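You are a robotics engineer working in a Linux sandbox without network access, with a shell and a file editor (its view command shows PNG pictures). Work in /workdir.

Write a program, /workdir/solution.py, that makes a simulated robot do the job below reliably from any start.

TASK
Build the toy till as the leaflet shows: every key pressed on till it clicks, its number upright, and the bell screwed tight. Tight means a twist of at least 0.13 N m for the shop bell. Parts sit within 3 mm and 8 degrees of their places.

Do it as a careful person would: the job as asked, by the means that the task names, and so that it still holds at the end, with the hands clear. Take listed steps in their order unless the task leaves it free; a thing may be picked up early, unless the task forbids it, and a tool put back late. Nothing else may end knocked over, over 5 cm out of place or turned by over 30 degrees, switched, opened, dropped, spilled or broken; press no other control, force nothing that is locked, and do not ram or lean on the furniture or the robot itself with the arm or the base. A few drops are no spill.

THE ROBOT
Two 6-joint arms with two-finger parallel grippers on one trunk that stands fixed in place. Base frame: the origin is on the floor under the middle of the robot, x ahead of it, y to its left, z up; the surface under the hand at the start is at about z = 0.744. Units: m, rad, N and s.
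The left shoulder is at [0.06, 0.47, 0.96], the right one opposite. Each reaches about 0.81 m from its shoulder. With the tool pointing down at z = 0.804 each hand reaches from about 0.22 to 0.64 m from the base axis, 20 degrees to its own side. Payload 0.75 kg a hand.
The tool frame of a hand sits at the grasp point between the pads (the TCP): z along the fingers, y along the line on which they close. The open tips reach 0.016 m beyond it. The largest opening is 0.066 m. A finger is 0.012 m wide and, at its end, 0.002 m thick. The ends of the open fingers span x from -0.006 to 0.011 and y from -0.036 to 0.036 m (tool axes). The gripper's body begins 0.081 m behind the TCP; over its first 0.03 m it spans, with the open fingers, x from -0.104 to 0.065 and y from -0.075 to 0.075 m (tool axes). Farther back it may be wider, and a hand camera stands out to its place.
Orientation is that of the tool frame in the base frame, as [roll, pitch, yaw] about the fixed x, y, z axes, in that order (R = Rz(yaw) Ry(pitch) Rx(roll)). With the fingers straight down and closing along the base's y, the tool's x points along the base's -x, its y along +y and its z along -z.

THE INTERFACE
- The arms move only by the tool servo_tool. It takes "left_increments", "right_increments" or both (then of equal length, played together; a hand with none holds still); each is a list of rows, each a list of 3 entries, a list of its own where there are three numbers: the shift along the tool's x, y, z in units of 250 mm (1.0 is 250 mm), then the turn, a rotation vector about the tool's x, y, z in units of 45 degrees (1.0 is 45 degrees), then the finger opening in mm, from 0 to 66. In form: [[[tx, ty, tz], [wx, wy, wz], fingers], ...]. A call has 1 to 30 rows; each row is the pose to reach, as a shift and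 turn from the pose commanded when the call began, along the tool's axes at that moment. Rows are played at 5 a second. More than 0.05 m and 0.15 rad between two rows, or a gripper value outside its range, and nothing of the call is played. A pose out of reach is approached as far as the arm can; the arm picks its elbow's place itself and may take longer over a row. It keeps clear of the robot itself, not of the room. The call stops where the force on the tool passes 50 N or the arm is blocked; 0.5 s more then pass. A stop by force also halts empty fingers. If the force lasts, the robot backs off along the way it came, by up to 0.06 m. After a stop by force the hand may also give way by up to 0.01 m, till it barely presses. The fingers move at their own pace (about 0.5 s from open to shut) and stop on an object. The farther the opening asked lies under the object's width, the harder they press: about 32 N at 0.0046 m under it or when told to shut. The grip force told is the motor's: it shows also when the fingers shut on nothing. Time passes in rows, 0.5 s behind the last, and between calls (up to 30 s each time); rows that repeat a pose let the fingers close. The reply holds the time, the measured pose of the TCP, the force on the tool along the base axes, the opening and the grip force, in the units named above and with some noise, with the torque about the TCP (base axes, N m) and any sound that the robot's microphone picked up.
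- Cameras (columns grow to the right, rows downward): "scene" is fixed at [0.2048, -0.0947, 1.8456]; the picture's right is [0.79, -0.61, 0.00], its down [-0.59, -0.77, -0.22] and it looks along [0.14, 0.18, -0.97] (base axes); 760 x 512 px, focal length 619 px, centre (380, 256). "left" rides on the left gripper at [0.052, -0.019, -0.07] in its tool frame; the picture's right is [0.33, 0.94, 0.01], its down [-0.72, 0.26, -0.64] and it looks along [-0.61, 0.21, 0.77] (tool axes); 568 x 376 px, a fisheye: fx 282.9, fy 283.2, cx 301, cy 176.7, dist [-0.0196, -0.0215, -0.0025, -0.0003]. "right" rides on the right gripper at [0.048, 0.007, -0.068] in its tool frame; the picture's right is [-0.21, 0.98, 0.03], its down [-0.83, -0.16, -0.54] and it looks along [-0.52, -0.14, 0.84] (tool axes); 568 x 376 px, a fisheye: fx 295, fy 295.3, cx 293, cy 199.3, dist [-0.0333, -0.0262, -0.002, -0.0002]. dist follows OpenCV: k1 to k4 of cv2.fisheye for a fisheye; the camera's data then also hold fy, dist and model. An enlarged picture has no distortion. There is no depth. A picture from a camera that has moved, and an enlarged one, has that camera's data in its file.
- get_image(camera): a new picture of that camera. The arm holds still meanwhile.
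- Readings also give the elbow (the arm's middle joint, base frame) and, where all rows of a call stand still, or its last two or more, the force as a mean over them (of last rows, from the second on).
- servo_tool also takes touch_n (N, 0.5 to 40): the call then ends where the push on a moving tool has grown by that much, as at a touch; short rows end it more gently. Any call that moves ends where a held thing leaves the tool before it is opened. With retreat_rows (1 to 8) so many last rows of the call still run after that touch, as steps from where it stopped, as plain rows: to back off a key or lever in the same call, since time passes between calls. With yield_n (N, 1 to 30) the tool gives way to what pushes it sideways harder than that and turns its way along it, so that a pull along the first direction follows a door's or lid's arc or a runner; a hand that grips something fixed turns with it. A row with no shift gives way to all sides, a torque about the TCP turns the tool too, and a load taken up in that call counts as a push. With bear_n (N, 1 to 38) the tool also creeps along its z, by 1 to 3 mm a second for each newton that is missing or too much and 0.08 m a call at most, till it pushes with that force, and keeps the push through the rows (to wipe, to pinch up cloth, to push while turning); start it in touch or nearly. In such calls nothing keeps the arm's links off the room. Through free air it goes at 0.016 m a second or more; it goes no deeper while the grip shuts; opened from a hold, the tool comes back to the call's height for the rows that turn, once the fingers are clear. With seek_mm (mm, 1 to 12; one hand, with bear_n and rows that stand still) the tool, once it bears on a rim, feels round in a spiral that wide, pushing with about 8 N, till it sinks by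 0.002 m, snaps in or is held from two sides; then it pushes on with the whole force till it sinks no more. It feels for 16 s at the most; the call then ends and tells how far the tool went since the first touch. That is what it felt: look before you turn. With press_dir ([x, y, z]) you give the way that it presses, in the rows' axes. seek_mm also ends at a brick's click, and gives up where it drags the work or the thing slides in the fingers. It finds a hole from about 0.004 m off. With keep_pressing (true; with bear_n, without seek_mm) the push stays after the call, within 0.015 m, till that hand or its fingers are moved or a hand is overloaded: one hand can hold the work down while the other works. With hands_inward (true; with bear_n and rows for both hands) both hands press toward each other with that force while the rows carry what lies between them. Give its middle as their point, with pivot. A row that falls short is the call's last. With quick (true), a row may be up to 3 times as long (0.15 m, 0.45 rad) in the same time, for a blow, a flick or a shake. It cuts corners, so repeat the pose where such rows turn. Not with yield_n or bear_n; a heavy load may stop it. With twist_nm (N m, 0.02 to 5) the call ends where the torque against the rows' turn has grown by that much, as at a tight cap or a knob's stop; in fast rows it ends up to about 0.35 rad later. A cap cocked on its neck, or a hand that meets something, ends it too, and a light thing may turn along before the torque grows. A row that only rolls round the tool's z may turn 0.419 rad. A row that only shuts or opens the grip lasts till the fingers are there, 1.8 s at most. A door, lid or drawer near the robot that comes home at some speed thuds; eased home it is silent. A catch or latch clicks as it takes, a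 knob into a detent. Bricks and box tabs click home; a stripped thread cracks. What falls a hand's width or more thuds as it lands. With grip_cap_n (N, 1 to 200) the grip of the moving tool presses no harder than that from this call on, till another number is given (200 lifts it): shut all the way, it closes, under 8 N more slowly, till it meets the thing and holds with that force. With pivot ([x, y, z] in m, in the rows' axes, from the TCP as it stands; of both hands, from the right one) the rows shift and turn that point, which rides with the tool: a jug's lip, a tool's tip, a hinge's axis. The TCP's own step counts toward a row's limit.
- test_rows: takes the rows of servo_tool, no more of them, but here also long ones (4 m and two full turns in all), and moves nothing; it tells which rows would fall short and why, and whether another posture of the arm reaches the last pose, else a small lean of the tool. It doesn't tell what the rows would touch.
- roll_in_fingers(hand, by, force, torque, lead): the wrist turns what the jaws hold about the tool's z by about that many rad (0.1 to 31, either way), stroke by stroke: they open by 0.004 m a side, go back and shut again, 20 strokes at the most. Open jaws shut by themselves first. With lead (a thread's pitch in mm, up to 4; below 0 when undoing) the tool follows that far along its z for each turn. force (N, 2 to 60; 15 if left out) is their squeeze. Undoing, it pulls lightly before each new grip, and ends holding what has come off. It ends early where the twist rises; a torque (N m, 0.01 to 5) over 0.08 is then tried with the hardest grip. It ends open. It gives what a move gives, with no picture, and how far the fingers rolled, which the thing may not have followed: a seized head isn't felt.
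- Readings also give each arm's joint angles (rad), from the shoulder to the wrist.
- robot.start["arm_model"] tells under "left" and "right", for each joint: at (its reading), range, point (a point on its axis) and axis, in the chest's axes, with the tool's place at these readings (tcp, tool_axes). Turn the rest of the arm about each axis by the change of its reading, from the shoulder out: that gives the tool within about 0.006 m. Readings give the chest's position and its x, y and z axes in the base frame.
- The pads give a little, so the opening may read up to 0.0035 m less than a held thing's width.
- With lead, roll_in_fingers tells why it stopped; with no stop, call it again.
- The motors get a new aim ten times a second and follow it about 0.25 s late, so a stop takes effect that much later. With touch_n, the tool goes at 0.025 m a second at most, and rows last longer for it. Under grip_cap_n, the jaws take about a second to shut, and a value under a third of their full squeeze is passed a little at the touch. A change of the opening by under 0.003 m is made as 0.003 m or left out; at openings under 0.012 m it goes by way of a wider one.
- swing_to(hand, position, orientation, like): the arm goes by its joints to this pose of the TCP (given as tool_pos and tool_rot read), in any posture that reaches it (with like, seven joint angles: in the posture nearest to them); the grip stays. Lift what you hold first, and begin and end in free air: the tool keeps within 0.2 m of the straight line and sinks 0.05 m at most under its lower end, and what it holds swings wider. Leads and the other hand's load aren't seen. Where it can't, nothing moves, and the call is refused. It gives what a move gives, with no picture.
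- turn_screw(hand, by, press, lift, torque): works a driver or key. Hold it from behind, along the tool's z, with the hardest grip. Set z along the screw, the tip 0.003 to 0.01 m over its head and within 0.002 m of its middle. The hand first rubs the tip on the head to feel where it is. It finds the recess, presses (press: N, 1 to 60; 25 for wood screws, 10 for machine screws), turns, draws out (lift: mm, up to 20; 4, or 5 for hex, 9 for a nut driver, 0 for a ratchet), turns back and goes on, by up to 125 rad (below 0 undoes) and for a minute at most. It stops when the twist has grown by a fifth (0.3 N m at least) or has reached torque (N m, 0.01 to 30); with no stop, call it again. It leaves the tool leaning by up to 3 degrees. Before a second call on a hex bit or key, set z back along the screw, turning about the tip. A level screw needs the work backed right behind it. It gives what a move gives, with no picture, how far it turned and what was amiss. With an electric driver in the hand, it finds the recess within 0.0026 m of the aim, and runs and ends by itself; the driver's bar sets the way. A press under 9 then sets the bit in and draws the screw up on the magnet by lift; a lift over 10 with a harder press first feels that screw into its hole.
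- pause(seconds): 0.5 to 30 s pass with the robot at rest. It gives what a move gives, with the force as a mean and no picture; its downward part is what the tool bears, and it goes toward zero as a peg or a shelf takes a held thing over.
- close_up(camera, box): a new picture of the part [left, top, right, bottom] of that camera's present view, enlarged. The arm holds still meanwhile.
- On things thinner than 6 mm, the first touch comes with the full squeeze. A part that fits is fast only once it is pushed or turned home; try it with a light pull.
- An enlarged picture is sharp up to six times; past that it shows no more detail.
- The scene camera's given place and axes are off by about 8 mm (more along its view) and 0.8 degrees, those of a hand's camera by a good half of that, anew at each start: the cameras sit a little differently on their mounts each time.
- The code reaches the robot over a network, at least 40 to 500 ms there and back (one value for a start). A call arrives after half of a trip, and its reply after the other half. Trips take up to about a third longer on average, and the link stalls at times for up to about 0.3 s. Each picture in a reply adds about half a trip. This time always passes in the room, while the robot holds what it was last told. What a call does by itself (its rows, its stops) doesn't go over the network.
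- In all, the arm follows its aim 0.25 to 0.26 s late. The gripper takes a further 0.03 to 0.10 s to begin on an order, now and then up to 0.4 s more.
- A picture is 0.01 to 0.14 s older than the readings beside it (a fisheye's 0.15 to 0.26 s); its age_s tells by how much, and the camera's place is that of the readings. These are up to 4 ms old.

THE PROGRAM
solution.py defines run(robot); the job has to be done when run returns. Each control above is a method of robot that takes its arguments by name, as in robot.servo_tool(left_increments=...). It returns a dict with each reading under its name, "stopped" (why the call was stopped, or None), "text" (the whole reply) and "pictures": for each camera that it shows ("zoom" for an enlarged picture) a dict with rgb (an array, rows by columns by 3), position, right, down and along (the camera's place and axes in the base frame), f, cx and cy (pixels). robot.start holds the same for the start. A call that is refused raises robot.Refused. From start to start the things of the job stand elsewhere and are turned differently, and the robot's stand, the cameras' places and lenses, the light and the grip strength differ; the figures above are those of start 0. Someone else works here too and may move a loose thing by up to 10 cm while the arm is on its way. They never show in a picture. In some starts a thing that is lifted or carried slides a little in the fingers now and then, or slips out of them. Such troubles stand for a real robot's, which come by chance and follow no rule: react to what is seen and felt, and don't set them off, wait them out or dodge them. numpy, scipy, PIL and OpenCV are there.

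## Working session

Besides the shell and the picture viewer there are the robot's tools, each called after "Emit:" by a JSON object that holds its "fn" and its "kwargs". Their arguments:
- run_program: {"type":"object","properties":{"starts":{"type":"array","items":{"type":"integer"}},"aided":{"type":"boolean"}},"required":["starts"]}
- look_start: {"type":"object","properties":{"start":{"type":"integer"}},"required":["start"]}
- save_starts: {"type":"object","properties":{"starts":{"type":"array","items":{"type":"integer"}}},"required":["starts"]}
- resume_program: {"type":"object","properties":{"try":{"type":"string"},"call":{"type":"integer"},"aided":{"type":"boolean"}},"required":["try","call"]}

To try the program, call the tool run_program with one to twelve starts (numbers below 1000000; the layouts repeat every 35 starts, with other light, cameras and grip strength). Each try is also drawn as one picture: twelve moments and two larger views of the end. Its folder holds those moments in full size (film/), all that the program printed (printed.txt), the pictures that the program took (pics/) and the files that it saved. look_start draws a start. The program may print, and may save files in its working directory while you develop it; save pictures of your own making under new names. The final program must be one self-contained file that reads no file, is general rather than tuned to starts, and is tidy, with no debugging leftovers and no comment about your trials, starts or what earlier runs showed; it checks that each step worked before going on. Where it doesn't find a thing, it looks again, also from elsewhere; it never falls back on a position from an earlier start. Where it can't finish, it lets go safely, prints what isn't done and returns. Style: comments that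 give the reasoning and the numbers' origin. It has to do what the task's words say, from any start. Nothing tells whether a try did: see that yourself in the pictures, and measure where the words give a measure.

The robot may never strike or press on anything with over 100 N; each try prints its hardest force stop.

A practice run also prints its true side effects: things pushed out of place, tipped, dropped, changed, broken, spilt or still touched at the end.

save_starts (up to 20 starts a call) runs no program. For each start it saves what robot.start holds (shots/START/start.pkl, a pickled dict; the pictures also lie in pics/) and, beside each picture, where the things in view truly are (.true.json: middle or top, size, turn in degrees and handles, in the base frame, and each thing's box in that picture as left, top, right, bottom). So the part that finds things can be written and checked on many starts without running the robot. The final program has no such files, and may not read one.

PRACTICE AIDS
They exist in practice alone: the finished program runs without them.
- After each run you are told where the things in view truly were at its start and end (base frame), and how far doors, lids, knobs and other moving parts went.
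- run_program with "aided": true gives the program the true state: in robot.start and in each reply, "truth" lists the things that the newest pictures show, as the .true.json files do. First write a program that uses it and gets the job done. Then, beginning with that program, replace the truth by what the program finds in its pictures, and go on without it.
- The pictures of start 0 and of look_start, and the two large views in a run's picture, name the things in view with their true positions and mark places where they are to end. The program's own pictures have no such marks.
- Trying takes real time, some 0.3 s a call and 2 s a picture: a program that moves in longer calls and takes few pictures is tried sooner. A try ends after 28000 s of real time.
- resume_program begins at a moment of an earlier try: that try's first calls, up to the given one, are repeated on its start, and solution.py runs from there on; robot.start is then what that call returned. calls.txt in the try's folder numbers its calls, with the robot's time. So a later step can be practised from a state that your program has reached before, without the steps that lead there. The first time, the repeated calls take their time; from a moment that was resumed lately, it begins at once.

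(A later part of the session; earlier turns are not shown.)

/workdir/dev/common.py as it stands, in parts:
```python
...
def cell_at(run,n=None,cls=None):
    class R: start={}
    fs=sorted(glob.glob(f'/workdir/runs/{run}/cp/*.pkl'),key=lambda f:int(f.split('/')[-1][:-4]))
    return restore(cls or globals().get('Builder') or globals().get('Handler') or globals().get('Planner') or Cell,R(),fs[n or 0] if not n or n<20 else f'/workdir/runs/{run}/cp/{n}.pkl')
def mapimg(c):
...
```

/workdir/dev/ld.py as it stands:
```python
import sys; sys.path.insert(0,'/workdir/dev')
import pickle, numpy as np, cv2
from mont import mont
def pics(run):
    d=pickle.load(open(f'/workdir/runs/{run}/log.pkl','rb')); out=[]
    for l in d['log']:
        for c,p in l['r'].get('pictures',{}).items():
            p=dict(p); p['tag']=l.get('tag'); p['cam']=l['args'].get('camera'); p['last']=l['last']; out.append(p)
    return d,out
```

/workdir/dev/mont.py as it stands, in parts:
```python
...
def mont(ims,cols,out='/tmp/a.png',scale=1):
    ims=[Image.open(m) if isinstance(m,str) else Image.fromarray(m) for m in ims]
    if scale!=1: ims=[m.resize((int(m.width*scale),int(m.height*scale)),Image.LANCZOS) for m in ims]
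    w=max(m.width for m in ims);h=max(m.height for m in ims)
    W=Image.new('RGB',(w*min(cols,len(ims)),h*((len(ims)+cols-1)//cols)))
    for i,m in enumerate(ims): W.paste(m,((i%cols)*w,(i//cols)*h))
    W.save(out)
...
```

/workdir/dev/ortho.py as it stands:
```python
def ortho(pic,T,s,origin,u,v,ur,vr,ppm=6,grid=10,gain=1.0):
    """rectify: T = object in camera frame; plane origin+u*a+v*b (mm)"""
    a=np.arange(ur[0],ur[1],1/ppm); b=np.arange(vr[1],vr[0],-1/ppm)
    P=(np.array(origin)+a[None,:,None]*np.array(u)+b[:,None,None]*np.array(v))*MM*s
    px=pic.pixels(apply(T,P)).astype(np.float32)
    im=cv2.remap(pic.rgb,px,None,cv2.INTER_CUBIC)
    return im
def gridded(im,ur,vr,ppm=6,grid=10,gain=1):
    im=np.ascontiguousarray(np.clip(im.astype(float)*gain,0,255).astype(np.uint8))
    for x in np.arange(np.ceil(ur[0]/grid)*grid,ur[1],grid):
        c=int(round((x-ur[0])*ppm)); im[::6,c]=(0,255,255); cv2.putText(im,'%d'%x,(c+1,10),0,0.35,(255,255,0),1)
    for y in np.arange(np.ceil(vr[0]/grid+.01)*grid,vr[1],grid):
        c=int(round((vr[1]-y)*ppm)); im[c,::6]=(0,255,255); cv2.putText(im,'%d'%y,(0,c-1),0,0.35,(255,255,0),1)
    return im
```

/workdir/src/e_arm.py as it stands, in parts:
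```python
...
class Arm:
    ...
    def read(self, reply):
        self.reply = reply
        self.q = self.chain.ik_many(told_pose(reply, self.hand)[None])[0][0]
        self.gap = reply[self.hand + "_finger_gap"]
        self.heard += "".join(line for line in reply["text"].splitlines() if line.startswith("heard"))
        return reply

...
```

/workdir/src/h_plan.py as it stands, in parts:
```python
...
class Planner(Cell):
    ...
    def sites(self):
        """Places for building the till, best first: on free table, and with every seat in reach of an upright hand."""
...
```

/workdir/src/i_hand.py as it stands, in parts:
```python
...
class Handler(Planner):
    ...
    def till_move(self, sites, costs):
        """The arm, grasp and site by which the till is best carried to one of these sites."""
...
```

```bash
cd /workdir && cat src/i_hand.py; cat dev/devtail.py dev/common.py dev/digest.py dev/n.sh
```

```text
# ---------------------------------------------------------------- taking and setting down

HOVER = 0.05                                         # over a grasp; the post's top is 36 mm over the fingertips


class Handler(Planner):
    """Takes parts up and sets them down, looking before and after."""

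    def see_again(self, arm, part):
        """Looks whether a part still lies as it did, within a few mm, and notes how it lies now."""
        was, rack = part.pose, self.parts["rack"]
        if part.on is rack:
            pic = arm.look(apply(rack.pose, rack.points * [1.2, 1.8, 3]))
            others = self.hiding(pic, [rack] + [coin for coin in self.pieces if coin.on is rack])
            T, share = settle(pic, rack.solids, rack.pose, others, 8 * MM)
            if share > 0.6:
                self.put(rack, T)
            score, T = next(((s, P) for coin, s, P in coins_in_rack(pic, self.parts, T, others) if coin is part), (0, None))
        else:
            pic = arm.look_at(apply(was, part.middle), part.radius + 0.02)
            others = self.hiding(pic, [part])
            score, T = judge(pic, part, *settle(pic, part.solids, was, others, 8 * MM), others)
        note("see_again", part.name, score, T if T is None else step_to(was, T) * 1e3)
        if score == 0:
            self.find(part, was[:3, 3])
            return False
        part.pose = T
        return np.all(np.abs(step_to(was, T)) < [6 * MM] * 3 + [0.15] * 3)

    def built(self):
        """The solids of the till and of the parts on it, in the till's frame."""
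        return self.till.solids + [solid.moved(inv(self.till.pose) @ part.pose, part.name in STEMS)
                                   for part in self.pieces if part.on is self.till for solid in part.solids]

    def see_till(self, arm, reach=8 * MM):
        """Measures the till from where the hand is."""
        till = self.till
        pic = arm.look(apply(till.pose, TILL[0].points * self.scale * 1.15))
        others = self.hiding(pic, [till] + [part for part in self.pieces if part.on is till]) + self.in_hand(arm)
        T, share = settle(pic, self.built(), till.pose, others, reach)
        if share < 0.75:
            T, share = max((T, share), settle(pic, self.built(), till.pose, others, 0.025), key=lambda f: f[1])
        note("see_till", share, step_to(till.pose, T) * 1e3)
        if share < 0.6:
            raise Trouble("the till is not seen where it was")
        self.put(till, T)

    def find_till_again(self):
        """Looks for the till from above, wherever about its last place it may now stand."""
        till = self.till
        for spin, arm in itertools.product((0, 60 * DEG), sorted(self.arms.values(), key=lambda a: a.hand != self.busy)):
            if self.view_from(arm, till.pose[:3, 3], 0.38, spin):
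                pic = arm.look_at(till.pose[:3, 3], 0.27)
                T, share = settle(pic, self.built(), till.pose, pic.fingers, 0.012)
                if share < 0.8:
                    fit = find_till(pic, self.table, self.built())
                    if fit.share > share:
                        T, share = settle(pic, self.built(), levelled(pic.pose @ fit.T, self.table), pic.fingers, 8 * MM)
                note("find_till_again", share, T)
                if share > 0.7:
                    return self.put(till, T)
        raise Trouble("the till is not to be seen")

    @staticmethod
    def in_hand(arm):
        return [(arm.part.solids, inv(arm.chain.mount) @ arm.held)] if arm.part else []

    def see_held(self, arm):
        """Measures how the part sits in the fingers. Between the pads it can only slide and swivel."""
        part, back = arm.part, inv(arm.chain.mount)
        if not arm.holding:
            raise Trouble(f"the {part} has slipped out of the fingers")
        if part.name == "bell":                      # it mirrors the fingers, and shows no outline between them
            return
        pic = arm.look(apply(arm.tool @ arm.held, part.middle + (part.points - part.middle) * (1 + 0.012 / part.radius)))
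        best = Fit(None)
        for swivel in (0, -0.25, 0.25, -0.5, 0.5):
            held = pose(FINGERTIP - Ry(swivel) @ FINGERTIP, Ry(swivel)) @ arm.held
            fit = Fit(back @ held)
            for reach, slack in ((6 * MM, 0.6 * MM), (MM, 0.2 * MM)):
                fit = fit_shape(pic, part.solids, fit.T, belief([4 * MM, 0.7 * MM, 3 * MM, 0.02, 0.12, 0.02], held), reach, pic.fingers, slack)
            if fit.share > best.share + 0.08:
                best = fit
            if best.share > 0.75:
                break
        note("see_held", part.name, best.share, arm.gap * 1e3, best.share and step_to(np.eye(4), arm.chain.mount @ best.T @ inv(arm.held)) * 1e3)
        if best.share > 0.55:
            arm.held = arm.chain.mount @ best.T

    def steer(self, arm, T, within, way=Z, tries=3):
        """Trims the tool till the fingertips are near where T has them; along way, a third counts.

        Each order lands about 1 mm off at random, so this is a matter of trying again.
        """
        for k in range(tries + 1):
            miss = apply(T, FINGERTIP) - apply(arm.tool, FINGERTIP)
            if norm(miss - 2 / 3 * (miss @ way) * way) < within or k == tries:
                break
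            arm.trim(T)
        note("steer", k, miss * 1e3)

    def take(self, arm, part, width, tool):
        """From the hover over a part: down, grip, and up again."""
        others = self.obstacles(part)[:1]
        ways = width + 2 * LEEWAY * np.array([2.4, 2, 1.5, 1])
        arm.grip(ways[np.argmin(self.crowding(arm, np.array([tool] * 4), ways + 4 * MM, others) * [1, 1, 1, 0] > 0)])
        arm.check(arm.line(raised(tool, 0.5 * MM), 0.08))
        self.steer(arm, tool, 2 * MM, tool[:3, 1])
        arm.check(arm.grip(0, 2))
        note("grip", part.name, arm.gap * 1e3, width * 1e3, arm.reply[arm.hand + "_grip_force"])
        if abs(arm.gap - width) > 4.5 * MM:
            raise Trouble(f"the fingers shut to {arm.gap / MM:.1f} mm on the {part}")
        grasps = (part.twins[:, None] @ part.grasps).reshape(-1, 4, 4)
        found = inv(part.pose) @ arm.tool
        grasp = grasps[np.argmin(np.sum((grasps - found) ** 2 * [1, 1, 1, 1e3], (1, 2)))]
        arm.part, arm.held, arm.span = part, inv(nudge(grasp, step_to(grasp, found) * [1, 0, 1, 0, 1, 0])), arm.gap
        part.pose = part.on = None
        arm.rise(0.045, learn=part is not self.till)

    def let_go(self, arm, T, leeway=LEEWAY):
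        """Opens the fingers a little, with the part at rest at pose T, and draws the hand up."""
        arm.part.pose, arm.part = T, None
        arm.grip(arm.gap + 2 * leeway + MM, 2)
        arm.rise(HOVER, 0.1)

    def tool_for(self, arm, T, seating=False):
        """The tool's pose that has the held part at pose T, or at a twin of it."""
        cost, tools = self.holds(arm, arm.part, T[None], self.obstacles(arm.part, 10.0), seating,
                                 (inv(arm.held)[None], np.array([arm.gap])))
        if np.isinf(cost[0, 0]):
            raise Trouble(f"the {arm.part} has turned in the fingers")
        return tools[0, 0]

    def set_down(self, arm, T):
        self.travel(arm, raised(self.tool_for(arm, T), 0.03))
        self.see_held(arm)
        arm.check(arm.line(self.tool_for(arm, T), 0.05, learn=False))
        self.let_go(arm, T)

    def put_aside(self, arm):
        """Lays the held part on free table: upright if the hand can, else as it hangs in the fingers."""
        part, grasp = arm.part, (inv(arm.held)[None], np.array([arm.gap]))
        obstacles = self.obstacles(part, 10.0)
        for R in (part.rests[0][0][:3, :3], (arm.tool @ arm.held)[:3, :3]):
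            poses = self.lying(part, R)
            cost = self.holds(arm, part, poses, obstacles, grasps=grasp)[0][:, 0] if len(poses) else [np.inf]
            if np.isfinite(np.min(cost)):
                return self.set_down(arm, poses[np.argmin(cost)])
        raise Trouble(f"there is no place to lay the {part} down")

    def fetch(self, part, park=False):
        """Gets the part into a hand that can seat it; or, to park it, onto free table."""
        for _ in range(8):
            arm, width, tool, stopover = self.plan(part, park)
            grasp, arm.opening = inv(part.pose) @ tool, OPEN
            self.travel(arm, raised(tool, HOVER))
            if self.see_again(arm, part):
                self.take(arm, part, width, part.pose @ grasp)
                self.see_held(arm)
                if stopover is None:
                    return arm
                self.set_down(arm, stopover)
                if park:
                    arm.grip(OPEN)
                    self.see_again(arm, part)
                    return arm
        raise Trouble(f"the {part} could not be taken")

    def in_the_way(self, part):
        corners = self.footprint(np.eye(4), 0.01)
        corners[:, 1] = corners[:, 1].clip(-0.1 if part.name == "drawer" else -1)
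        outline_ = apply(inv(self.site) @ part.pose, part.points)
        return cv2.intersectConvexConvex(*(cv2.convexHull(np.float32(p[:, :2] / MM)) for p in (corners, outline_)))[0] > 0

    def till_move(self, sites, costs):
        """The arm, grasp and site by which the till is best carried to one of these sites."""
        till, obstacles, best = self.till, self.obstacles(self.till), []
        off_centre = 60 * norm(apply(np.eye(4), till.grasps[:, :3, 3] + till.grasps[:, :3, :3] @ FINGERTIP)[:, :2]
                               * (1 - np.abs(till.grasps[:, :2, 1])))
        for arm in self.arms.values():
            cost = self.holds(arm, till, np.array([till.pose, *sites]), obstacles)[0]
            cost = cost[0] + cost[1:] + off_centre + np.reshape(costs, (-1, 1))
            site, grasp = np.unravel_index(cost.argmin(), cost.shape)
            best.append((cost.min(), arm, grasp, sites[site]))
        note("till_move", [(b[0], till.grasps[b[2]], b[3]) for b in best])
        return min(best, key=lambda b: b[0])

    def bring_till(self):
        """Clears a site that both hands reach, and carries the till there by a key's stem."""
        till = self.till
        if self.site is None:
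            self.site = self.till_move(*self.sites())[3]
        for part in sorted(self.pieces, key=lambda p: -p.pose[1, 3]):
            if self.in_the_way(part):
                self.fetch(part, park=True)
        checkpoint(self, "parked")
        cost, arm, k, _ = self.till_move([self.site], 0)
        if np.isinf(cost):
            self.site = None
            raise Trouble("no hand can carry the till")
        grasp, arm.opening = till.grasps[k], OPEN
        self.travel(arm, raised(till.pose @ grasp, HOVER))
        self.see_till(arm)
        unturned, swept = pose(self.site[:3, 3], till.pose[:3, :3]), [apply(T, circle(till.radius, 0)) for T in (till.pose, self.site)]
        passed = np.maximum(self.heights([till]), self.clutter)[stamp(np.zeros(GRID, np.uint8), np.vstack(swept), 1) > 0]
        lift = np.clip(passed.max() - self.table + 0.025, 0.04, 0.085)
        self.take(arm, till, till.widths[k], till.pose @ grasp)
        for T in (unturned, self.site):
            self.travel(arm, raised(T @ grasp, lift), 0.08)
        arm.check(arm.line(self.site @ grasp, 0.04, learn=False))
        self.let_go(arm, self.site)
        arm.grip(OPEN)
        self.see_till(arm, 0.02)
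        if np.any(np.abs(step_to(self.site, till.pose)) > [0.015] * 3 + [0.15] * 3):
            raise Trouble("the till has not come to its site")

    def recover(self):
        """After a trouble: empties the hands, draws them up, and finds out anew where the things are."""
        dropped = {}
        for arm in sorted(self.arms.values(), key=lambda a: a.hand != self.busy):
            part = arm.part
            if part is self.till:
                T = levelled(arm.tool @ arm.held, self.table)
                if arm.holding:
                    arm.follow([[arm.near(T @ inv(arm.held))]], 0.04, False)
                self.let_go(arm, T)
            elif arm.holding:
                self.withdraw(arm)
                self.see_held(arm)
                self.put_aside(arm)
            elif arm.hand == self.busy:
                if part:
                    dropped[part], arm.part = arm.tool[:3, 3], None
                arm.grip(max(arm.opening, arm.gap + LEEWAY))
                arm.rise(HOVER * (arm.tool[2, 3] < self.table + 0.2))
        self.find_till_again()
        for part in self.pieces:
            if part.pose is None:
                self.find(part, dropped.get(part, self.till.pose[:3, 3]))

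    def withdraw(self, arm):
        """Draws the held part out of its seat, if it is in it."""
        x, y, z = (inv(self.seat_of(arm.part)) @ arm.tool @ arm.held)[:3, 3]
        if arm.part.name == "drawer" and abs(x) < 0.02 and y > -0.07 and z < 0.01:
            arm.check(arm.line(shifted(arm.tool, (-0.075 - y) * self.till.pose[:3, 1]), 0.04, learn=False))
        arm.rise(0.03)

# ======== development harness (never part of the final program)
import pickle as _pk, time as _tm, os as _os, traceback as _tb
_ST={'n':0,'t':0,'fits':0}
def _fmt(v):
    if isinstance(v,np.ndarray) and v.shape==(4,4): return '<%.1f %.1f %.1f y%.1f t%.1f>'%(*(v[:3,3]*1e3),yaw_of(v)/DEG if v[2,2]>-0.5 else np.arctan2(v[1,0],v[0,0])/DEG,np.arccos(np.clip(v[2,2],-1,1))/DEG)
    if isinstance(v,(np.ndarray,list,tuple)): return '['+' '.join(_fmt(x) for x in v)+']'
    if isinstance(v,(float,np.floating)): return '%.3g'%v if abs(v)>=10 else '%.2g'%round(v,2)
    return str(v)
def note(*a):
    with open('notes.txt','a') as f: print('#%d %.0fs'%(_ST['n'],_ST['t']),*[_fmt(v) for v in a],file=f)
class _Rec:
    def __init__(s,r): s._r=r; s.start=r.start; s.Refused=r.Refused
    def __getattr__(s,name):
        def call(**k):
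            r=getattr(s._r,name)(**k); _ST['n']+=1; _ST['t']=r.get('t',_ST['t'])
            with open('calls.pkl','ab') as f: _pk.dump((_ST['n'],name,k,{a:b for a,b in r.items() if a!='pictures'}),f)
            extra=[l for l in r['text'].split('\n') if not l.startswith(('t:','left_','right_','chest','left joints','right joints','stops so far'))]
            if name not in('close_up','get_image','test_rows') and (extra or r['stopped']): note('  REPLY',name,extra)
            return r
        return call
_look=Arm.look
def _look2(self,points):
    pic=_look(self,points); pic.n=_ST['n']
    d={k:v for k,v in pic.__dict__.items() if k in('pose','f','centre','n')}
    d.update(hand=self.hand,q=self.q,gap=self.gap,mount=self.chain.mount,file=max((f for f in _os.listdir('pics') if f.endswith('zoom.png')),key=lambda f:int(f.split('_')[0])) if _os.path.isdir('pics') and any(f.endswith('zoom.png') for f in _os.listdir('pics')) else None)
    if d['file'] is None: d['png']=cv2.imencode('.png',pic.rgb)[1]
    with open('looks.pkl','ab') as f: _pk.dump(d,f)
    return pic
Arm.look=_look2
_fit=fit_shape
def fit_shape(pic,solids,*a,**k):
    fit=_fit(pic,solids,*a,**k)
    if fit.found is not None and hasattr(pic,'n'):
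        with open('fits.pkl','ab') as f: _pk.dump((pic.n,len(solids),fit.share,fit.T,pic.pixels(apply(fit.T,fit.found[0])).astype(np.float16),fit.found[4]),f)
    return fit
def _state(cell):
    return dict(cell={k:v for k,v in cell.__dict__.items() if k not in('robot','arms','parts')},start=_ST['start'],
        arms={h:({k:(v.name if k=='part' and v else v) for k,v in a.__dict__.items() if k not in('robot','chain','reply','other')},a.chain.__dict__) for h,a in cell.arms.items()},
        parts={n:{**{k:getattr(p,k) for k in('pose','score','clicked','done')},'on':p.on and p.on.name} for n,p in cell.parts.items()})
def checkpoint(cell,tag):
    import zlib
    _os.makedirs('cp',exist_ok=True); open('cp/%d.pkl'%_ST['n'],'wb').write(zlib.compress(_pk.dumps(_state(cell)),1)); note('CHECKPOINT',tag)
def restore(cls,robot,path):
    import zlib
    d=_pk.loads(zlib.decompress(open(path,'rb').read())); st=d['start']; now=robot.start; robot.start=_ST['start']=st
    for p in st['pictures'].values(): p['rgb']=np.zeros(p['shape'],np.uint8)
    c=cls(robot); c.__dict__.update(d['cell']); c.parts=kit(c.scale); _ST['n']=int(path.split('/')[-1][:-4])
    for n,v in d['parts'].items(): c.parts[n].__dict__.update(v); c.parts[n].on=c.parts.get(v.get('on'))
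    for h,(a,ch) in d['arms'].items():
        c.arms[h].__dict__.update(a); c.arms[h].chain.__dict__.update(ch); c.arms[h].part=c.parts.get(a['part'])
        if a['habit'].shape[1]==2: c.arms[h].habit=np.pad(a['habit'],((0,0),(0,1))); c.arms[h].doubt=np.pad(a['doubt'],((0,0),(0,1),(0,1)))
    for p in st['pictures'].values(): del p['rgb']
    if 'left_tool_pos' in now:
        for a in c.arms.values(): a.read(now)
    return c
_run=run
def run(robot):
    t0=_tm.time(); c0=_tm.process_time()
    _ST['start']={**robot.start,'pictures':{c:{**{k:v for k,v in p.items() if k!='rgb'},'shape':p['rgb'].shape} for c,p in robot.start['pictures'].items()}}
    try: _run(_Rec(robot))
    except Exception: note(_tb.format_exc()); print('EXC',_tb.format_exc()[-100:])
    print('real %.0f s, cpu %.0f s'%(_tm.time()-t0,_tm.process_time()-c0))
import sys,time,glob; sys.path.insert(0,'/workdir/dev')
from ld import *
for f in sorted(glob.glob('/workdir/src/[a-y]_*.py'))+['/workdir/dev/ba.py']: exec(compile(open(f).read(),f,'exec'))
np.set_printoptions(precision=1,suppress=True,linewidth=200)
def fing(ch,gap): return [(FINGERS[s],inv(ch.mount)@pose([0,s*gap/2,0])) for s in(1,-1)]
def calpic(p,CH):
    h=p['cam']; c=CH[h]; q=c.ik_many(toolT(p['last'],h)[None])[0][0]
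    pic=Picture(p,c.fk(q+c.offsets)@c.mount); pic.others=fing(c,p['last'][h+'_finger_gap']); return pic
exec(open('/workdir/dev/ortho.py').read())
def note(*a): pass
def stream(path):
    out=[]
    with open(path,'rb') as f:
        while True:
            try: out.append(pickle.load(f))
            except EOFError: return out
def looks(run,lo=0,hi=10**9):
    out=[]
    for d in stream(f'/workdir/runs/{run}/looks.pkl'):
        if not lo<=d['n']<=hi: continue
        rgb=cv2.imdecode(d['png'],1) if d['file'] is None else np.ascontiguousarray(cv2.imread(f"/workdir/runs/{run}/pics/{d['file']}")[...,::-1])
        p=Picture(dict(rgb=rgb,f=d['f'],cx=d['centre'][0]+.5,cy=d['centre'][1]+.5),d['pose'],[(FINGERS[s],inv(d['mount'])@pose([0,s*d['gap']/2,0])) for s in(1,-1)])
        p.n,p.hand,p.q,p.gap,p.mount=d['n'],d['hand'],d['q'],d['gap'],d['mount']; out.append(p)
    return out
def start_of(run):
    st,d=pickle.load(open(sorted(glob.glob(f'/workdir/runs/{run}/cp/*.pkl'),key=lambda f:int(f.split('/')[-1][:-4]))[0],'rb'))
    for p in st['pictures'].values(): p['rgb']=np.zeros(p['shape'],np.uint8)
    return st,d[1]
import json
NAMES={'till body':'till','cash insert':'drawer','display post':'post','price display':'display','paper roll':'roll','gold play coin':'gold','silver play coin':'silver','brown play coin':'brown',**{f'number {w} key':str(i) for i,w in enumerate('zero one two three four five six seven eight nine'.split())}}
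def truth(s,till):
    T={NAMES[t['name']]:pose([*t['centre'][:2],t['foot_top_z'][0]],Rz(t['yaw']*DEG)) for t in json.load(open(glob.glob(f'/workdir/shots/{s}/pics/*scene.true.json')[0]))['things']}
    return {k:till@inv(T['till'])@v for k,v in T.items()}
class D(dict): __getattr__=dict.get
def adjust(make,par,O,free=None,its=9,reach=.008):
    """O: [pic,guess,scale,others,prior]"""
    for it in range(its):
        sl=(1.0 if it<its/3 else 0.5 if it<its*2/3 else 0.25)*MM; F=[]
        for pic,g,s,oth,pr in O:
            f=fit_shape(pic,[x.resized(s) for x in make(D(par))],g,pr,reach,oth,sl); f.guess,f.prior=g,pr; F.append(f)
        par,sd,r=bundle(lambda p:make(D(p)),par,free or list(par),[(o[0],f,o[2]) for o,f in zip(O,F) if f.share>.4],sig=0.7,slack=sl)
    print(round(r,2),' '.join(f'{k}={par[k]:.2f}({sd[k]:.2f})' for k in sd),np.round([f.share*100 for f in F]).astype(int))
    return par,F
_t=open('/workdir/dev/devtail.py').read(); _pk=pickle; _ST={}
exec(_t[_t.index('def _fmt'):_t.index('def note')]+_t[_t.index('def restore'):_t.index('_run=run')])
def cell_at(run,n=None,cls=None):
    class R: start={}
    fs=sorted(glob.glob(f'/workdir/runs/{run}/cp/*.pkl'),key=lambda f:int(f.split('/')[-1][:-4]))
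    return restore(cls or globals().get('Builder') or globals().get('Handler') or globals().get('Planner') or Cell,R(),fs[n or 0] if not n or n<20 else f'/workdir/runs/{run}/cp/{n}.pkl')
def mapimg(c):
    im=np.zeros(GRID+(3,),np.uint8); im[c.floor]=(90,90,90); im[c.clutter>c.table+MM]=(150,100,40)
    h=c.heights(); im[h>c.table+MM]=(60,120,220)
    if getattr(c,'site',None) is not None: cv2.polylines(im,[cv2.convexHull(np.int32(np.stack(cells_of(c.footprint(c.site))[::-1],-1)))],True,(255,255,0))
    im=np.ascontiguousarray(im[::-1,::-1])
    for p in c.parts.values():
        if p.pose is not None: i,j=cells_of(p.pose[:3,3]); cv2.putText(im,p.name[:3],(int(GRID[1]-j-3),int(GRID[0]-i+3)),0,0.35,(255,255,255))
    return im[60:430,130:770]
import sys,re,collections
L=open(sys.argv[1]).read().split('\n'); tries=collections.Counter(); pr={}; out=[]; picks=0
for i,l in enumerate(L):
    w=l.split()
    if len(w)<3 or w[0][0]!='#': continue
    k=w[2]
    if k=='slide_in' and w[4]=='2': tries[w[3]]+=1
    if k=='feed': tries['drawer']+=1
    if k=='grip': picks+=1
    if k=='proud': pr[w[3]]=w[6] if w[3]=='drawer' else w[7]
    if k=='see_held':
        v=[abs(float(x)) for x in re.findall(r'-?[\d.]+(?:e\+\d+)?',l.split('[')[1])] if '[' in l else [0]*6
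        if float(w[4])<0.6 or max(v[:3])>3 or max(v[3:])>120: out.append(l)
    if k in('TROUBLE','find','find_till_again') or k=='REPLY' and not re.search(r'\[heard: snap\]|torque grew',l) or k=='poke' and 'bell' in pr: out.append(l)
    if k=='Traceback':
        j=i+1
        while L[j].startswith(' '): j+=1
        out.append(w[0]+' EXC '+' < '.join(x.split(', ',1)[1] for x in L[i:j][::-1] if 'File' in x)[:120]+L[j][:120])
print('\n'.join(re.sub(r' \d+s +',' ',l,1)[:250 if 'EXC' in l else 130] for l in out[:30]))
print('picks',picks,'| tries',*[f'{k}:{v}' for k,v in tries.items() if v>(3 if k=='drawer' else 1)],'| proud',*[f'{k}:{v}' for k,v in pr.items()])
#!/bin/bash
# dev/n.sh RUN [lo hi] : with a range all notes, else a digest
for f in /workdir/runs/${1/_/_start}*/notes.txt; do
[ -n "$2" ] && [[ $f != */${1/_/_start}/* ]] && continue
if [ -n "$2" ]; then awk -v a=$2 -v b=$3 '{n=substr($1,2)+0; if(n>=a&&n<=b)print}' $f | grep -v -e judge -e CHECKP | cut -c1-200 | sed 's/ [0-9]*s / /; s/-0 /0 /g'
else echo "== $(basename $(dirname $f))"; python3 /workdir/dev/digest.py $f; fi; done
```

```bash
cd /workdir && cat src/j_build.py; cat dev/show.py dev/sub.py dev/build.sh
```

```text
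# ---------------------------------------------------------------- building

# How far (mm) each part goes from its first touch to where the hand leaves it.
DEPTHS = {**dict.fromkeys(STEMS, 10.2), **dict.fromkeys(SLOTS, 11.5), "drawer": 50, "bell": 7.6, "roll": 25, "post": 13, "display": 15.5}
PRESSES = (10, 18, 27, 36)                           # N; push fits need up to 32
HOME = 1.6 * MM                                      # a part that stands out less is in place: about half of the 3 mm allowed
WOUND = -2.7                                         # a stroke on the bell turns the wrist from here to the opposite angle
TIGHT = 0.13 + 0.07                                  # the twist asked for, and a margin for the noise of its reading
DOME = lathed("grey", [(17.3 * np.cos(a), 5.5 + 9.3 * np.sin(a)) for a in np.linspace(0, 1.4, 6)])


class Builder(Handler):
    """The leaflet's steps."""

    def way_out(self, part):
        return self.till.pose[:3, :3] @ (-Y if part.name == "drawer" else Z)

    def standing_out(self, arm):
        """How far the held part is out of its seat."""
        return (arm.tool @ arm.held - self.seat_of(arm.part))[:3, 3] @ self.way_out(arm.part)

    def seat_tool(self, arm, out=0.0):
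        """The tool's pose with the held part so far out of its seat. The drawer is aimed at the middle of its 2.5 mm of headroom."""
        tool = self.tool_for(arm, self.seat_of(arm.part), True)
        return shifted(tool, out * self.way_out(arm.part) + Z * 1.2 * MM * (arm.part.name == "drawer" and out > 0.03))

    def line_up(self, arm, depth, offset):
        """Brings the held part to 3 mm before its seat, measuring both with the one camera."""
        self.see_till(arm)
        self.see_held(arm)
        arm.check(arm.line(shifted(self.seat_tool(arm, depth + 3.5 * MM), offset), 0.05))
        self.see_till(arm, 2 * MM)
        self.steer(arm, shifted(self.seat_tool(arm, depth + 3 * MM), offset), 0.9 * MM, self.way_out(arm.part), 4)

    def slide_in(self, arm, force):
        """Moves the held part into its seat and presses with this force. Tells how far it still stands out."""
        arm.check(arm.line(self.seat_tool(arm), 0.02, push=-force * self.way_out(arm.part)))
        note("slide_in", arm.part.name, force, inv(self.seat_of(arm.part)) @ arm.tool @ arm.held)
        return self.standing_out(arm)

    def feed_drawer(self, arm, depth):
        """Slides the drawer in by stages. Where it catches, the light till goes along, and the camera sees that."""
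        for out in (depth - 9 * MM, 0.02, 0):
            arm.check(arm.line(self.seat_tool(arm, out), 0.025, learn=False))
            self.see_till(arm, 0.012)
            self.see_held(arm)
            note("feed", inv(self.seat_of(arm.part)) @ arm.tool @ arm.held)
            if self.standing_out(arm) > out + (4 * MM if out > 0.03 else 0.012):
                break
        return self.standing_out(arm)

    def enter(self, arm):
        """Gets the held part at least half way into its seat. Where it meets the rim, aims again, at last a little to each side."""
        part = arm.part
        depth = DEPTHS[part.name] * MM * self.scale
        self.travel(arm, self.seat_tool(arm, depth + 0.022))
        for a, b in [(0, 0)] * 3 + [(0, 1), (0, -1), (1, 0), (-1, 0)]:
            self.line_up(arm, depth, self.till.pose[:3, :3] @ (a * X + b * (Z if part.name == "drawer" else Y)) * 1.5 * MM)
            if (self.feed_drawer(arm, depth) if part.name == "drawer" else self.slide_in(arm, 2)) < depth / 2:
                return
            arm.check(arm.line(shifted(arm.tool, (depth + 0.015 - self.standing_out(arm)) * self.way_out(part)), 0.05))
        raise Trouble(f"the {part} doesn't go into its seat")

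    def place(self, part):
        """Takes a part to its seat, presses it in if it is a push fit, and lets go."""
        arm = self.fetch(part)
        checkpoint(self, "held " + part.name)
        arm.heard = ""
        self.enter(arm)
        for force in PRESSES if part.name in (*STEMS, "post", "display") else ():
            if "snap" in arm.heard or (self.slide_in(arm, force) < MM and part.name not in STEMS):
                break
        part.clicked = "snap" in arm.heard
        part.on = self.till
        self.let_go(arm, self.seat_of(part), 3 * MM)
        arm.grip(OPEN)

    def proud(self, arm, part):
        """How far a part on the till stands out of its place, the one way in which its seat leaves it free; None if it isn't seen."""
        self.see_till(arm)
        place, way = self.till.pose @ part.place, self.way_out(part)
        pic = arm.look_at(apply(part.pose, part.middle), part.radius + 0.02)
        solids, others, outs = part.solids, self.hiding(pic, [part]), (0, 3, 6, 10)
        if part.name == "bell":                      # its skirt mirrors the deck, so only the dome shows
            solids, outs = [DOME.resized(self.scale)], (0, 2, 4, 6, 8)
        if part.name == "drawer":                    # and of the shut drawer, only the knob
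            solids, outs = part.solids[3:4], range(0, 90, 4)
        spread = 4 * MM * np.abs(way @ place[:3, :3]) + 0.3 * MM + X * 1.5 * MM * (part.name in ("roll", "drawer"))
        fit = max((fit_shape(pic, solids, inv(pic.pose) @ shifted(place, out * MM * way), belief([*spread, 0.02, 0.02, 0.03]),
                             0.7 * MM, others, 0.3 * MM) for out in outs), key=lambda f: f.share)
        note("proud", part.name, fit.share, inv(place) @ pic.pose @ fit.T)
        if fit.share < 0.7:
            return None
        part.pose = pic.pose @ fit.T
        return (part.pose - place)[:3, 3] @ way

    def measure(self, part):
        """proud, from where the hand is or else from other sides. A part that none of them shows has left its seat."""
        arm = self.arms[self.busy]
        out = self.proud(arm, part)
        for spin, side in ((0, 0), (70, 20), (-70, -20), (150, 0)):
            point = apply(part.pose, part.middle - Y * 0.06 * (part.name == "drawer"))
            arm = self.nearest_arm(point)
            if out is None and self.view_from(arm, point, 0.22, spin * DEG, side * DEG, 20 * DEG):
                out = self.proud(arm, part)
        if out is None:
            part.lose()
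            raise Trouble(f"the {part} is not seen in its seat")
        return out

    def poke(self, part, point, poses):
        """The arm, and its tool's pose in the part's frame, that best has shut fingertips at a point of the part."""
        turned = [Rx(a * DEG) @ Ry(b * DEG) @ Rz(c * 90 * DEG) @ DOWN for a in range(-24, 33, 8) for b in range(-24, 25, 8) for c in range(4)]
        tools = np.array([pose(np.array(point) * MM * self.scale - R @ FINGERTIP, R) for R in turned])
        costs = np.array([self.holds(arm, part, np.array(poses), self.obstacles(part), True, (tools, np.full(len(tools), -LEEWAY)))[0].sum(0)
                          for arm in self.arms.values()])
        k, best = np.unravel_index(costs.argmin(), costs.shape)
        note("poke", HANDS[k], costs.min(), tools[best])
        if np.isinf(costs.min()):
            raise Trouble(f"no hand reaches the {part}")
        arm = self.arms[HANDS[k]]
        return arm, inv(poses[0]) @ self.holds(arm, part, poses[0][None], [], True, (tools[best][None], np.zeros(1)))[1][0, 0]

    def push_home(self, part, force):
        """Pushes with shut fingertips: on the drawer's knob till the till itself gives way by some mm; else on the part's top."""
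        drawer = part.name == "drawer"
        point = (0, -82, 12) if drawer else (0, 0, part.points[:, 2].max() / MM / self.scale)
        arm, tool = self.poke(part, point, [part.pose, self.till.pose @ part.place])
        before = 0.012 * self.way_out(part)
        arm.opening, arm.heard = OPEN, ""
        self.travel(arm, shifted(part.pose @ tool, before + 0.04 * Z))
        self.see_till(arm)
        arm.grip(0)
        arm.check(arm.line(shifted(part.pose @ tool, before), 0.06))
        home = self.till.pose @ part.place @ tool
        if drawer:
            arm.check(arm.line(shifted(home, -0.4 * before), 0.03, learn=False))
        else:
            arm.check(arm.line(home, 0.02, push=-force * Z))
        part.clicked |= "snap" in arm.heard
        arm.check(arm.line(shifted(arm.tool, before), 0.05))
        arm.rise(HOVER)
        arm.grip(OPEN)

    @staticmethod
    def bear(arm, force):
        """Presses down with about this force from where the tool is; with 0, rests there."""
        beyond = arm.beyond(-force * Z)
        arm.check(arm.play([arm.q + arm.lead(arm.q, np.clip(beyond / 0.002, -1, 1)) + beyond] * 2))

    @staticmethod
    def twist(arm, by, step, **options):
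        """Rolls the wrist clockwise, so much a row. Tells why it was stopped, if it was, and the twist then read."""
        stopped = arm.play([arm.aim + np.eye(6)[5] * angle for angle in np.r_[np.arange(step, by, step), by, by]], **options)
        return stopped, arm.reply[arm.hand + "_wrist_torque"][2]

    def stroke(self, arm, idle):
        """Turns the gripped bell through the wrist's range, noting the idle twists. Tells whether it met its seat."""
        self.bear(arm, 4)
        for _ in range(6):
            stopped, twist = self.twist(arm, -WOUND / 3, 0.1, twist_nm=0.12)
            if stopped or twist > np.median(idle) + 0.16:
                return True
            idle.append(twist)
        return False

    def tighten(self, arm, idle):
        """Twists the seated bell on by small steps, bearing down so that the till's feet hold. Tells the twist reached."""
        self.bear(arm, 12)
        most = 0.0
        for _ in range(16):
            twists = [self.twist(arm, 0.016, 0.008)[1]] + [self.robot.pause(seconds=0.5)[arm.hand + "_wrist_torque"][2] for _ in range(2)]
            most = max(most, np.mean(twists) - idle)
            note("tighten", twists, idle)
            if most > TIGHT:
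                break
        return most

    def screw_bell(self, bell):
        """Screws the bell down, stroke by stroke. The twist read while it runs freely is the wrist's own friction."""
        self.measure(bell)
        costs, tools = zip(*[self.holds(arm, bell, bell.pose[None], [], True) for arm in self.arms.values()])
        k, _, best = np.unravel_index(np.argmin(costs), np.shape(costs))
        if np.isinf(np.min(costs)):
            raise Trouble("no hand reaches the bell")
        arm, grasp, idle = self.arms[HANDS[k]], inv(bell.pose) @ tools[k][0, best], [0.1]

        def wound_back(height):
            upright = levelled(self.till.pose @ bell.place, (self.till.pose @ bell.place)[2, 3] + height)
            return arm.chain.fk(np.r_[arm.near(upright @ grasp)[:5], WOUND])

        arm.opening = bell.widths[0] + 0.014
        self.travel(arm, wound_back(0.03))
        for _ in range(12):                          # the thread has four turns, which take five strokes
            height = self.proud(arm, bell)
            if height is None:
                raise Trouble("the bell is not seen on its stud")
            arm.check(arm.line(wound_back(height), 0.05))
            self.steer(arm, wound_back(height), 0.8 * MM)
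            arm.check(arm.grip(0, 2))
            twist = self.stroke(arm, idle) and self.tighten(arm, np.median(idle))
            self.bear(arm, 0)
            arm.grip(bell.widths[0] + 0.014, 2)
            if twist > TIGHT:
                arm.rise(HOVER)
                if self.measure(bell) > HOME:
                    raise Trouble("the bell binds before it is down")
                bell.clicked = True
                return print(f"bell: tightened with {twist:.2f} N m")
            if not arm.aim_known:
                arm.rise(0.03)
                self.travel(arm, wound_back(0.03))
            arm.check(arm.follow([[np.r_[arm.angles[:5], WOUND]]]))
        raise Trouble("the bell doesn't get tight")

    def fit(self, part):
        """One step of the leaflet, from whatever state an earlier attempt has left."""
        if part.on is not self.till:
            self.place(part)
        if part.name == "bell" and not part.clicked:
            self.screw_bell(part)
        for force in (*PRESSES[1:], None):
            out = self.measure(part)
            if abs(out) < HOME and (part.clicked or part.name not in STEMS):
                return
            if force:
                self.push_home(part, force if part.name in (*STEMS, "post", "display") else 3)
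        raise Trouble(f"the {part} " + (f"stands out by {out / MM:.1f} mm" if abs(out) > HOME else "has not clicked"))

    def persist(self, step, *arguments):
        """Does a step; after a trouble, sorts things out and tries again."""
        for attempt in range(7):
            try:
                if attempt:
                    self.recover()
                return step(*arguments)
            except (Trouble, self.robot.Refused) as trouble:
                note("TROUBLE", trouble)
                print(trouble)
        raise Trouble("that step failed seven times")

    def build(self):
        self.measure_up()
        self.survey()
        self.persist(self.bring_till)
        for part in self.pieces:
            checkpoint(self, "before " + part.name)
            self.persist(self.fit, part)
            part.done = True

    def retire(self):
        """Lays down what is still held, and folds both arms away."""
        for arm in sorted(self.arms.values(), key=lambda a: a.hand != self.busy):
            try:
                if arm.part:
                    self.recover()
                if arm.hand == self.busy:
                    arm.grip(max(arm.opening, arm.gap + LEEWAY))
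                    self.travel(arm, arm.chain.fk(REST))
            except (Trouble, self.robot.Refused) as trouble:
                print(trouble)


def run(robot):
    builder = Builder(robot)
    try:
        builder.build()
        print("The till is built.")
    except (Trouble, robot.Refused) as trouble:
        print(f"Stopped: {trouble}. Not done:", ", ".join(str(part) for part in builder.pieces if not part.done) or "all of it")
    finally:
        builder.retire()
# usage: show.py RUN cols scale n1 n2 a-b ... : looks with their last fits per shape -> /tmp/a.png
exec(open('/workdir/dev/common.py').read())
run,cols,sc=sys.argv[1],int(sys.argv[2]),float(sys.argv[3]); want=[]
run=[r.split('/')[-1] for r in sorted(glob.glob('/workdir/runs/'+run.replace('_','_start')))][0]
for a in sys.argv[4:]: want+=list(range(int(a.split('-')[0]),int(a.split('-')[-1])+1))
try: F=stream(f'/workdir/runs/{run}/fits.pkl')
except FileNotFoundError: F=[]
out=[]
for p in looks(run,min(want),max(want)):
    if p.n not in want: continue
    im=p.rgb.copy(); G={}
    for f in F:
        if f[0]==p.n and (f[1] not in G or f[2]>=G[f[1]][2]-0.1): G[f[1]]=f
    for f in G.values():
        for u,k in zip(f[4].astype(float),f[5]): cv2.circle(im,(int(round(u[0]*8)),int(round(u[1]*8))),8,(0,255,0) if k else (255,0,255),-1,cv2.LINE_AA,3)
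    im=np.ascontiguousarray(im[::-1,::-1]); cv2.putText(im,'#%d '%p.n+' '.join('%.2f'%f[2] for f in G.values()),(5,25),0,0.8,(255,255,0),2); out.append(im)
mont(out,cols,scale=sc)
def sub(p,a,b):
    import glob; p=glob.glob('/workdir/src/'+p+'*')[0] if '/' not in p else p
    s=open(p).read(); assert s.count(a)==1,(p,a,s.count(a)); open(p,'w').write(s.replace(a,b))
def subdef(p,name,new):
    """replaces a def (function or method) by new text"""
    import glob,re; p=glob.glob('/workdir/src/'+p+'*')[0]; L=open(p).read().split('\n')
    i=[k for k,l in enumerate(L) if re.match(r'\s*def '+name+r'\(',l)]; assert len(i)==1,(name,i); i=i[0]
    ind=len(L[i])-len(L[i].lstrip()); j=i+1
    while j<len(L) and (not L[j].strip() or len(L[j])-len(L[j].lstrip())>ind): j+=1
    while not L[j-1].strip(): j-=1
    L[i:j]=new.strip('\n').split('\n') if new else []
    if not new: del L[i]
    open(p,'w').write('\n'.join(L))
#!/bin/bash
# usage: dev/build.sh [experiment.py]  -> solution.py with the dev harness
cd /workdir; cat src/[a-z]_*.py $1 dev/devtail.py > solution.py; python3 -c "import solution"
```

```bash
cd /workdir && sed -i "s/' ',l,1)/' ',l,count=1)/" dev/digest.py && for s in 10 30 50; do grep -v judge runs/025_start$s/notes.txt | grep -v identify | grep -v coin | head -22 | cut -c1-220; ls runs/025_start$s/cp; done
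cat > /tmp/t.py <<'E'
exec(open('/workdir/dev/common.py').read())
ims=[]
for s in (10,30,50):
    c=cell_at(f'025_start{s}')
    c.site=c.till_move(*c.sites())[3]
    ims.append(mapimg(c))
mont(ims,2,scale=1)
E
OMP_NUM_THREADS=1 python3 /tmp/t.py
```

```text
#53 57s calibrated 14 1 0.95 <505.8 -25.3 742.4 y-98.0 t0.0> [[13.8 0.73 -2.9 -19.5 12.9 63.1] [-0.83 2.9 -6.3 27 -22.5 -23.4]]
#172 133s CHECKPOINT surveyed
#172 133s site <380.0 -0.0 742.4 y180.0 t0.0> 10.2
#172 133s till_move [[12.8 <-12.3 -26.4 69.6 y-90.0 t150.0> <380.0 -0.0 742.4 y180.0 t0.0>] [12.1 <-10.3 -22.7 69.9 y0.0 t157.5> <380.0 -0.0 742.4 y180.0 t0.0>]]
#172 133s plan total left inf inf <0.0 0.0 0.0 y0.0 t90.0> None
#172 133s TROUBLE no hand can take the key total from where it lies
#176 139s find_till_again 0.97 <505.4 -24.5 741.6 y-98.0 t0.3>
#176 139s plan total left inf inf <0.0 0.0 0.0 y0.0 t90.0> None
#176 139s TROUBLE no hand can take the key total from where it lies
#180 143s find_till_again 0.97 <505.4 -24.7 741.9 y-98.0 t0.3>
#180 143s plan total left inf inf <0.0 0.0 0.0 y0.0 t90.0> None
#180 143s TROUBLE no hand can take the key total from where it lies
#184 148s find_till_again 0.97 <505.2 -24.5 741.7 y-98.0 t0.3>
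#184 148s plan total left inf inf <0.0 0.0 0.0 y0.0 t90.0> None
#184 148s TROUBLE no hand can take the key total from where it lies
#188 152s find_till_again 0.97 <505.6 -24.5 741.7 y-98.0 t0.3>
#188 152s plan total left inf inf <0.0 0.0 0.0 y0.0 t90.0> None
#188 152s TROUBLE no hand can take the key total from where it lies
#192 156s find_till_again 0.98 <505.5 -24.5 741.8 y-98.0 t0.3>
#192 156s plan total left inf inf <0.0 0.0 0.0 y0.0 t90.0> None
#192 156s TROUBLE no hand can take the key total from where it lies
#196 160s find_till_again 0.97 <505.3 -24.8 741.8 y-98.0 t0.3>
172.pkl
#56 58s calibrated 14 0.96 0.83 <428.5 -46.0 748.0 y-117.6 t0.0> [[-7.8 1.8 2.8 53.1 -2.1 37.4] [-7.1 -1.7 3 56.4 -47 -86.5]]
#171 128s CHECKPOINT surveyed
#171 128s site <360.0 -0.0 748.0 y180.0 t0.0> 11.4
#171 128s till_move [[12.7 <24.8 -6.0 66.2 y-90.0 t157.5> <360.0 -0.0 748.0 y180.0 t0.0>] [12 <24.8 -7.2 66.0 y90.0 t180.0> <360.0 -0.0 748.0 y180.0 t0.0>]]
#171 128s plan 5 left 0.04 2.9 <271.4 172.6 767.0 y126.2 t179.9> <420.0 500.0 755.1 y-150.0 t0.0>
#174 135s see_again 5 0.96 [1 -0.03 -0.36 -2.4 -1.3 2.9]
#177 139s steer 1 [-0.7 0.49 -0.93]
#178 140s grip 5 19.3 20.1 33.2
#180 142s see_held 5 0.96 19.3 [-0.56 0.65 -0.45 19 31.4 0.93]
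#182 146s see_held 5 0.98 19.3 [0.28 0.01 -0.04 5.5 -16.1 7.6]
#187 152s see_again 5 0.96 [-0.7 1.4 -2.1 -4.4 -0.38 21.3]
#187 152s plan 2 left 0.05 2.9 <237.2 147.0 767.3 y119.2 t172.2> <356.0 324.0 755.1 y120.0 t0.0>
#189 155s see_again 2 0.91 [-0.35 0.47 0.17 -0.66 -0.05 -6.8]
#192 159s steer 1 [-1.2 -0.16 -0.66]
#193 160s grip 2 19.3 20.1 33.2
#195 162s see_held 2 0.96 19.3 [-1.6 -0.11 1.9 -16 53.9 -0.13]
#197 165s see_held 2 0.82 19.3 [-0.07 1.1 0.81 27 -15.6 -4.3]
#202 171s see_again 2 0.97 [0.08 1.1 0.65 -0.13 0.88 -3]
#202 171s plan 7 left 0.07 3.5 <354.1 133.5 766.7 y177.7 t172.5> <364.0 460.0 755.1 y90.0 t0.0>
#204 174s see_again 7 0.98 [1.2 0.97 -0.17 0.49 -2.2 -2.1]
#206 177s steer 0 [1.4 -1.4 0.7]
#207 178s grip 7 19.1 20.1 33
171.pkl
#54 59s calibrated 14 0.94 0.63 <543.4 -54.8 733.2 y-110.7 t0.0> [[21 -0.57 1.7 -6.1 22.1 29.2] [5.3 5 -8.7 35.3 -45.6 -10.1]]
#141 126s CHECKPOINT surveyed
#141 126s site <400.0 20.0 733.2 y180.0 t0.0> 13.1
#141 126s till_move [[16.5 <-11.2 -26.3 64.2 y-90.0 t142.5> <400.0 20.0 733.2 y180.0 t0.0>] [15.3 <-7.3 13.0 64.8 y0.0 t150.0> <400.0 20.0 733.2 y180.0 t0.0>]]
#141 126s plan 2 left 0.04 2.8 <436.8 249.5 753.7 y-160.6 t179.9> <452.0 292.0 740.2 y-120.0 t0.0>
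#145 135s see_again 2 0.97 [-0.57 0.52 -0.98 2.7 -2.2 5.8]
#147 138s steer 0 [1.2 0.74 0.26]
#148 139s grip 2 19 19.7 32.9
#150 141s see_held 2 0.99 19 [-0.23 0.23 0.19 4.1 4.2 -1.6]
#152 144s see_held 2 0.97 19 [0.11 -0.07 -0.17 2.9 -3.9 4.6]
#157 150s see_again 2 0.97 [-0.83 0.3 0.21 0.47 -0.73 7.2]
#157 150s plan 9 left 0.05 3.1 <400.1 214.9 752.1 y80.9 t179.7> <420.0 500.0 740.2 y-150.0 t0.0>
#159 153s see_again 9 0.95 [0.18 -0.95 0.34 -2.5 -1.6 13]
#161 156s steer 0 [0.26 0.55 0.25]
#162 157s grip 9 19 19.7 32.7
#164 159s see_held 9 1 19 [-0.17 0.42 -0.11 9.3 18.2 0.51]
#166 162s see_held 9 1 19 [-0.09 0.17 0.29 6 2.2 3.9]
#171 168s see_again 9 0.97 [0.73 0.49 0.04 0.11 0.33 -7.4]
#171 168s plan 6 left 0.06 3 <457.2 183.0 752.1 y176.9 t179.7> <380.0 556.0 740.2 y-60.0 t0.0>
#173 172s see_again 6 0.94 [-1.3 0.91 -0.16 -0.96 1.5 2.2]
#176 176s steer 1 [1.1 1.8 -0.85]
#177 177s grip 6 18.8 19.7 33
141.pkl
```

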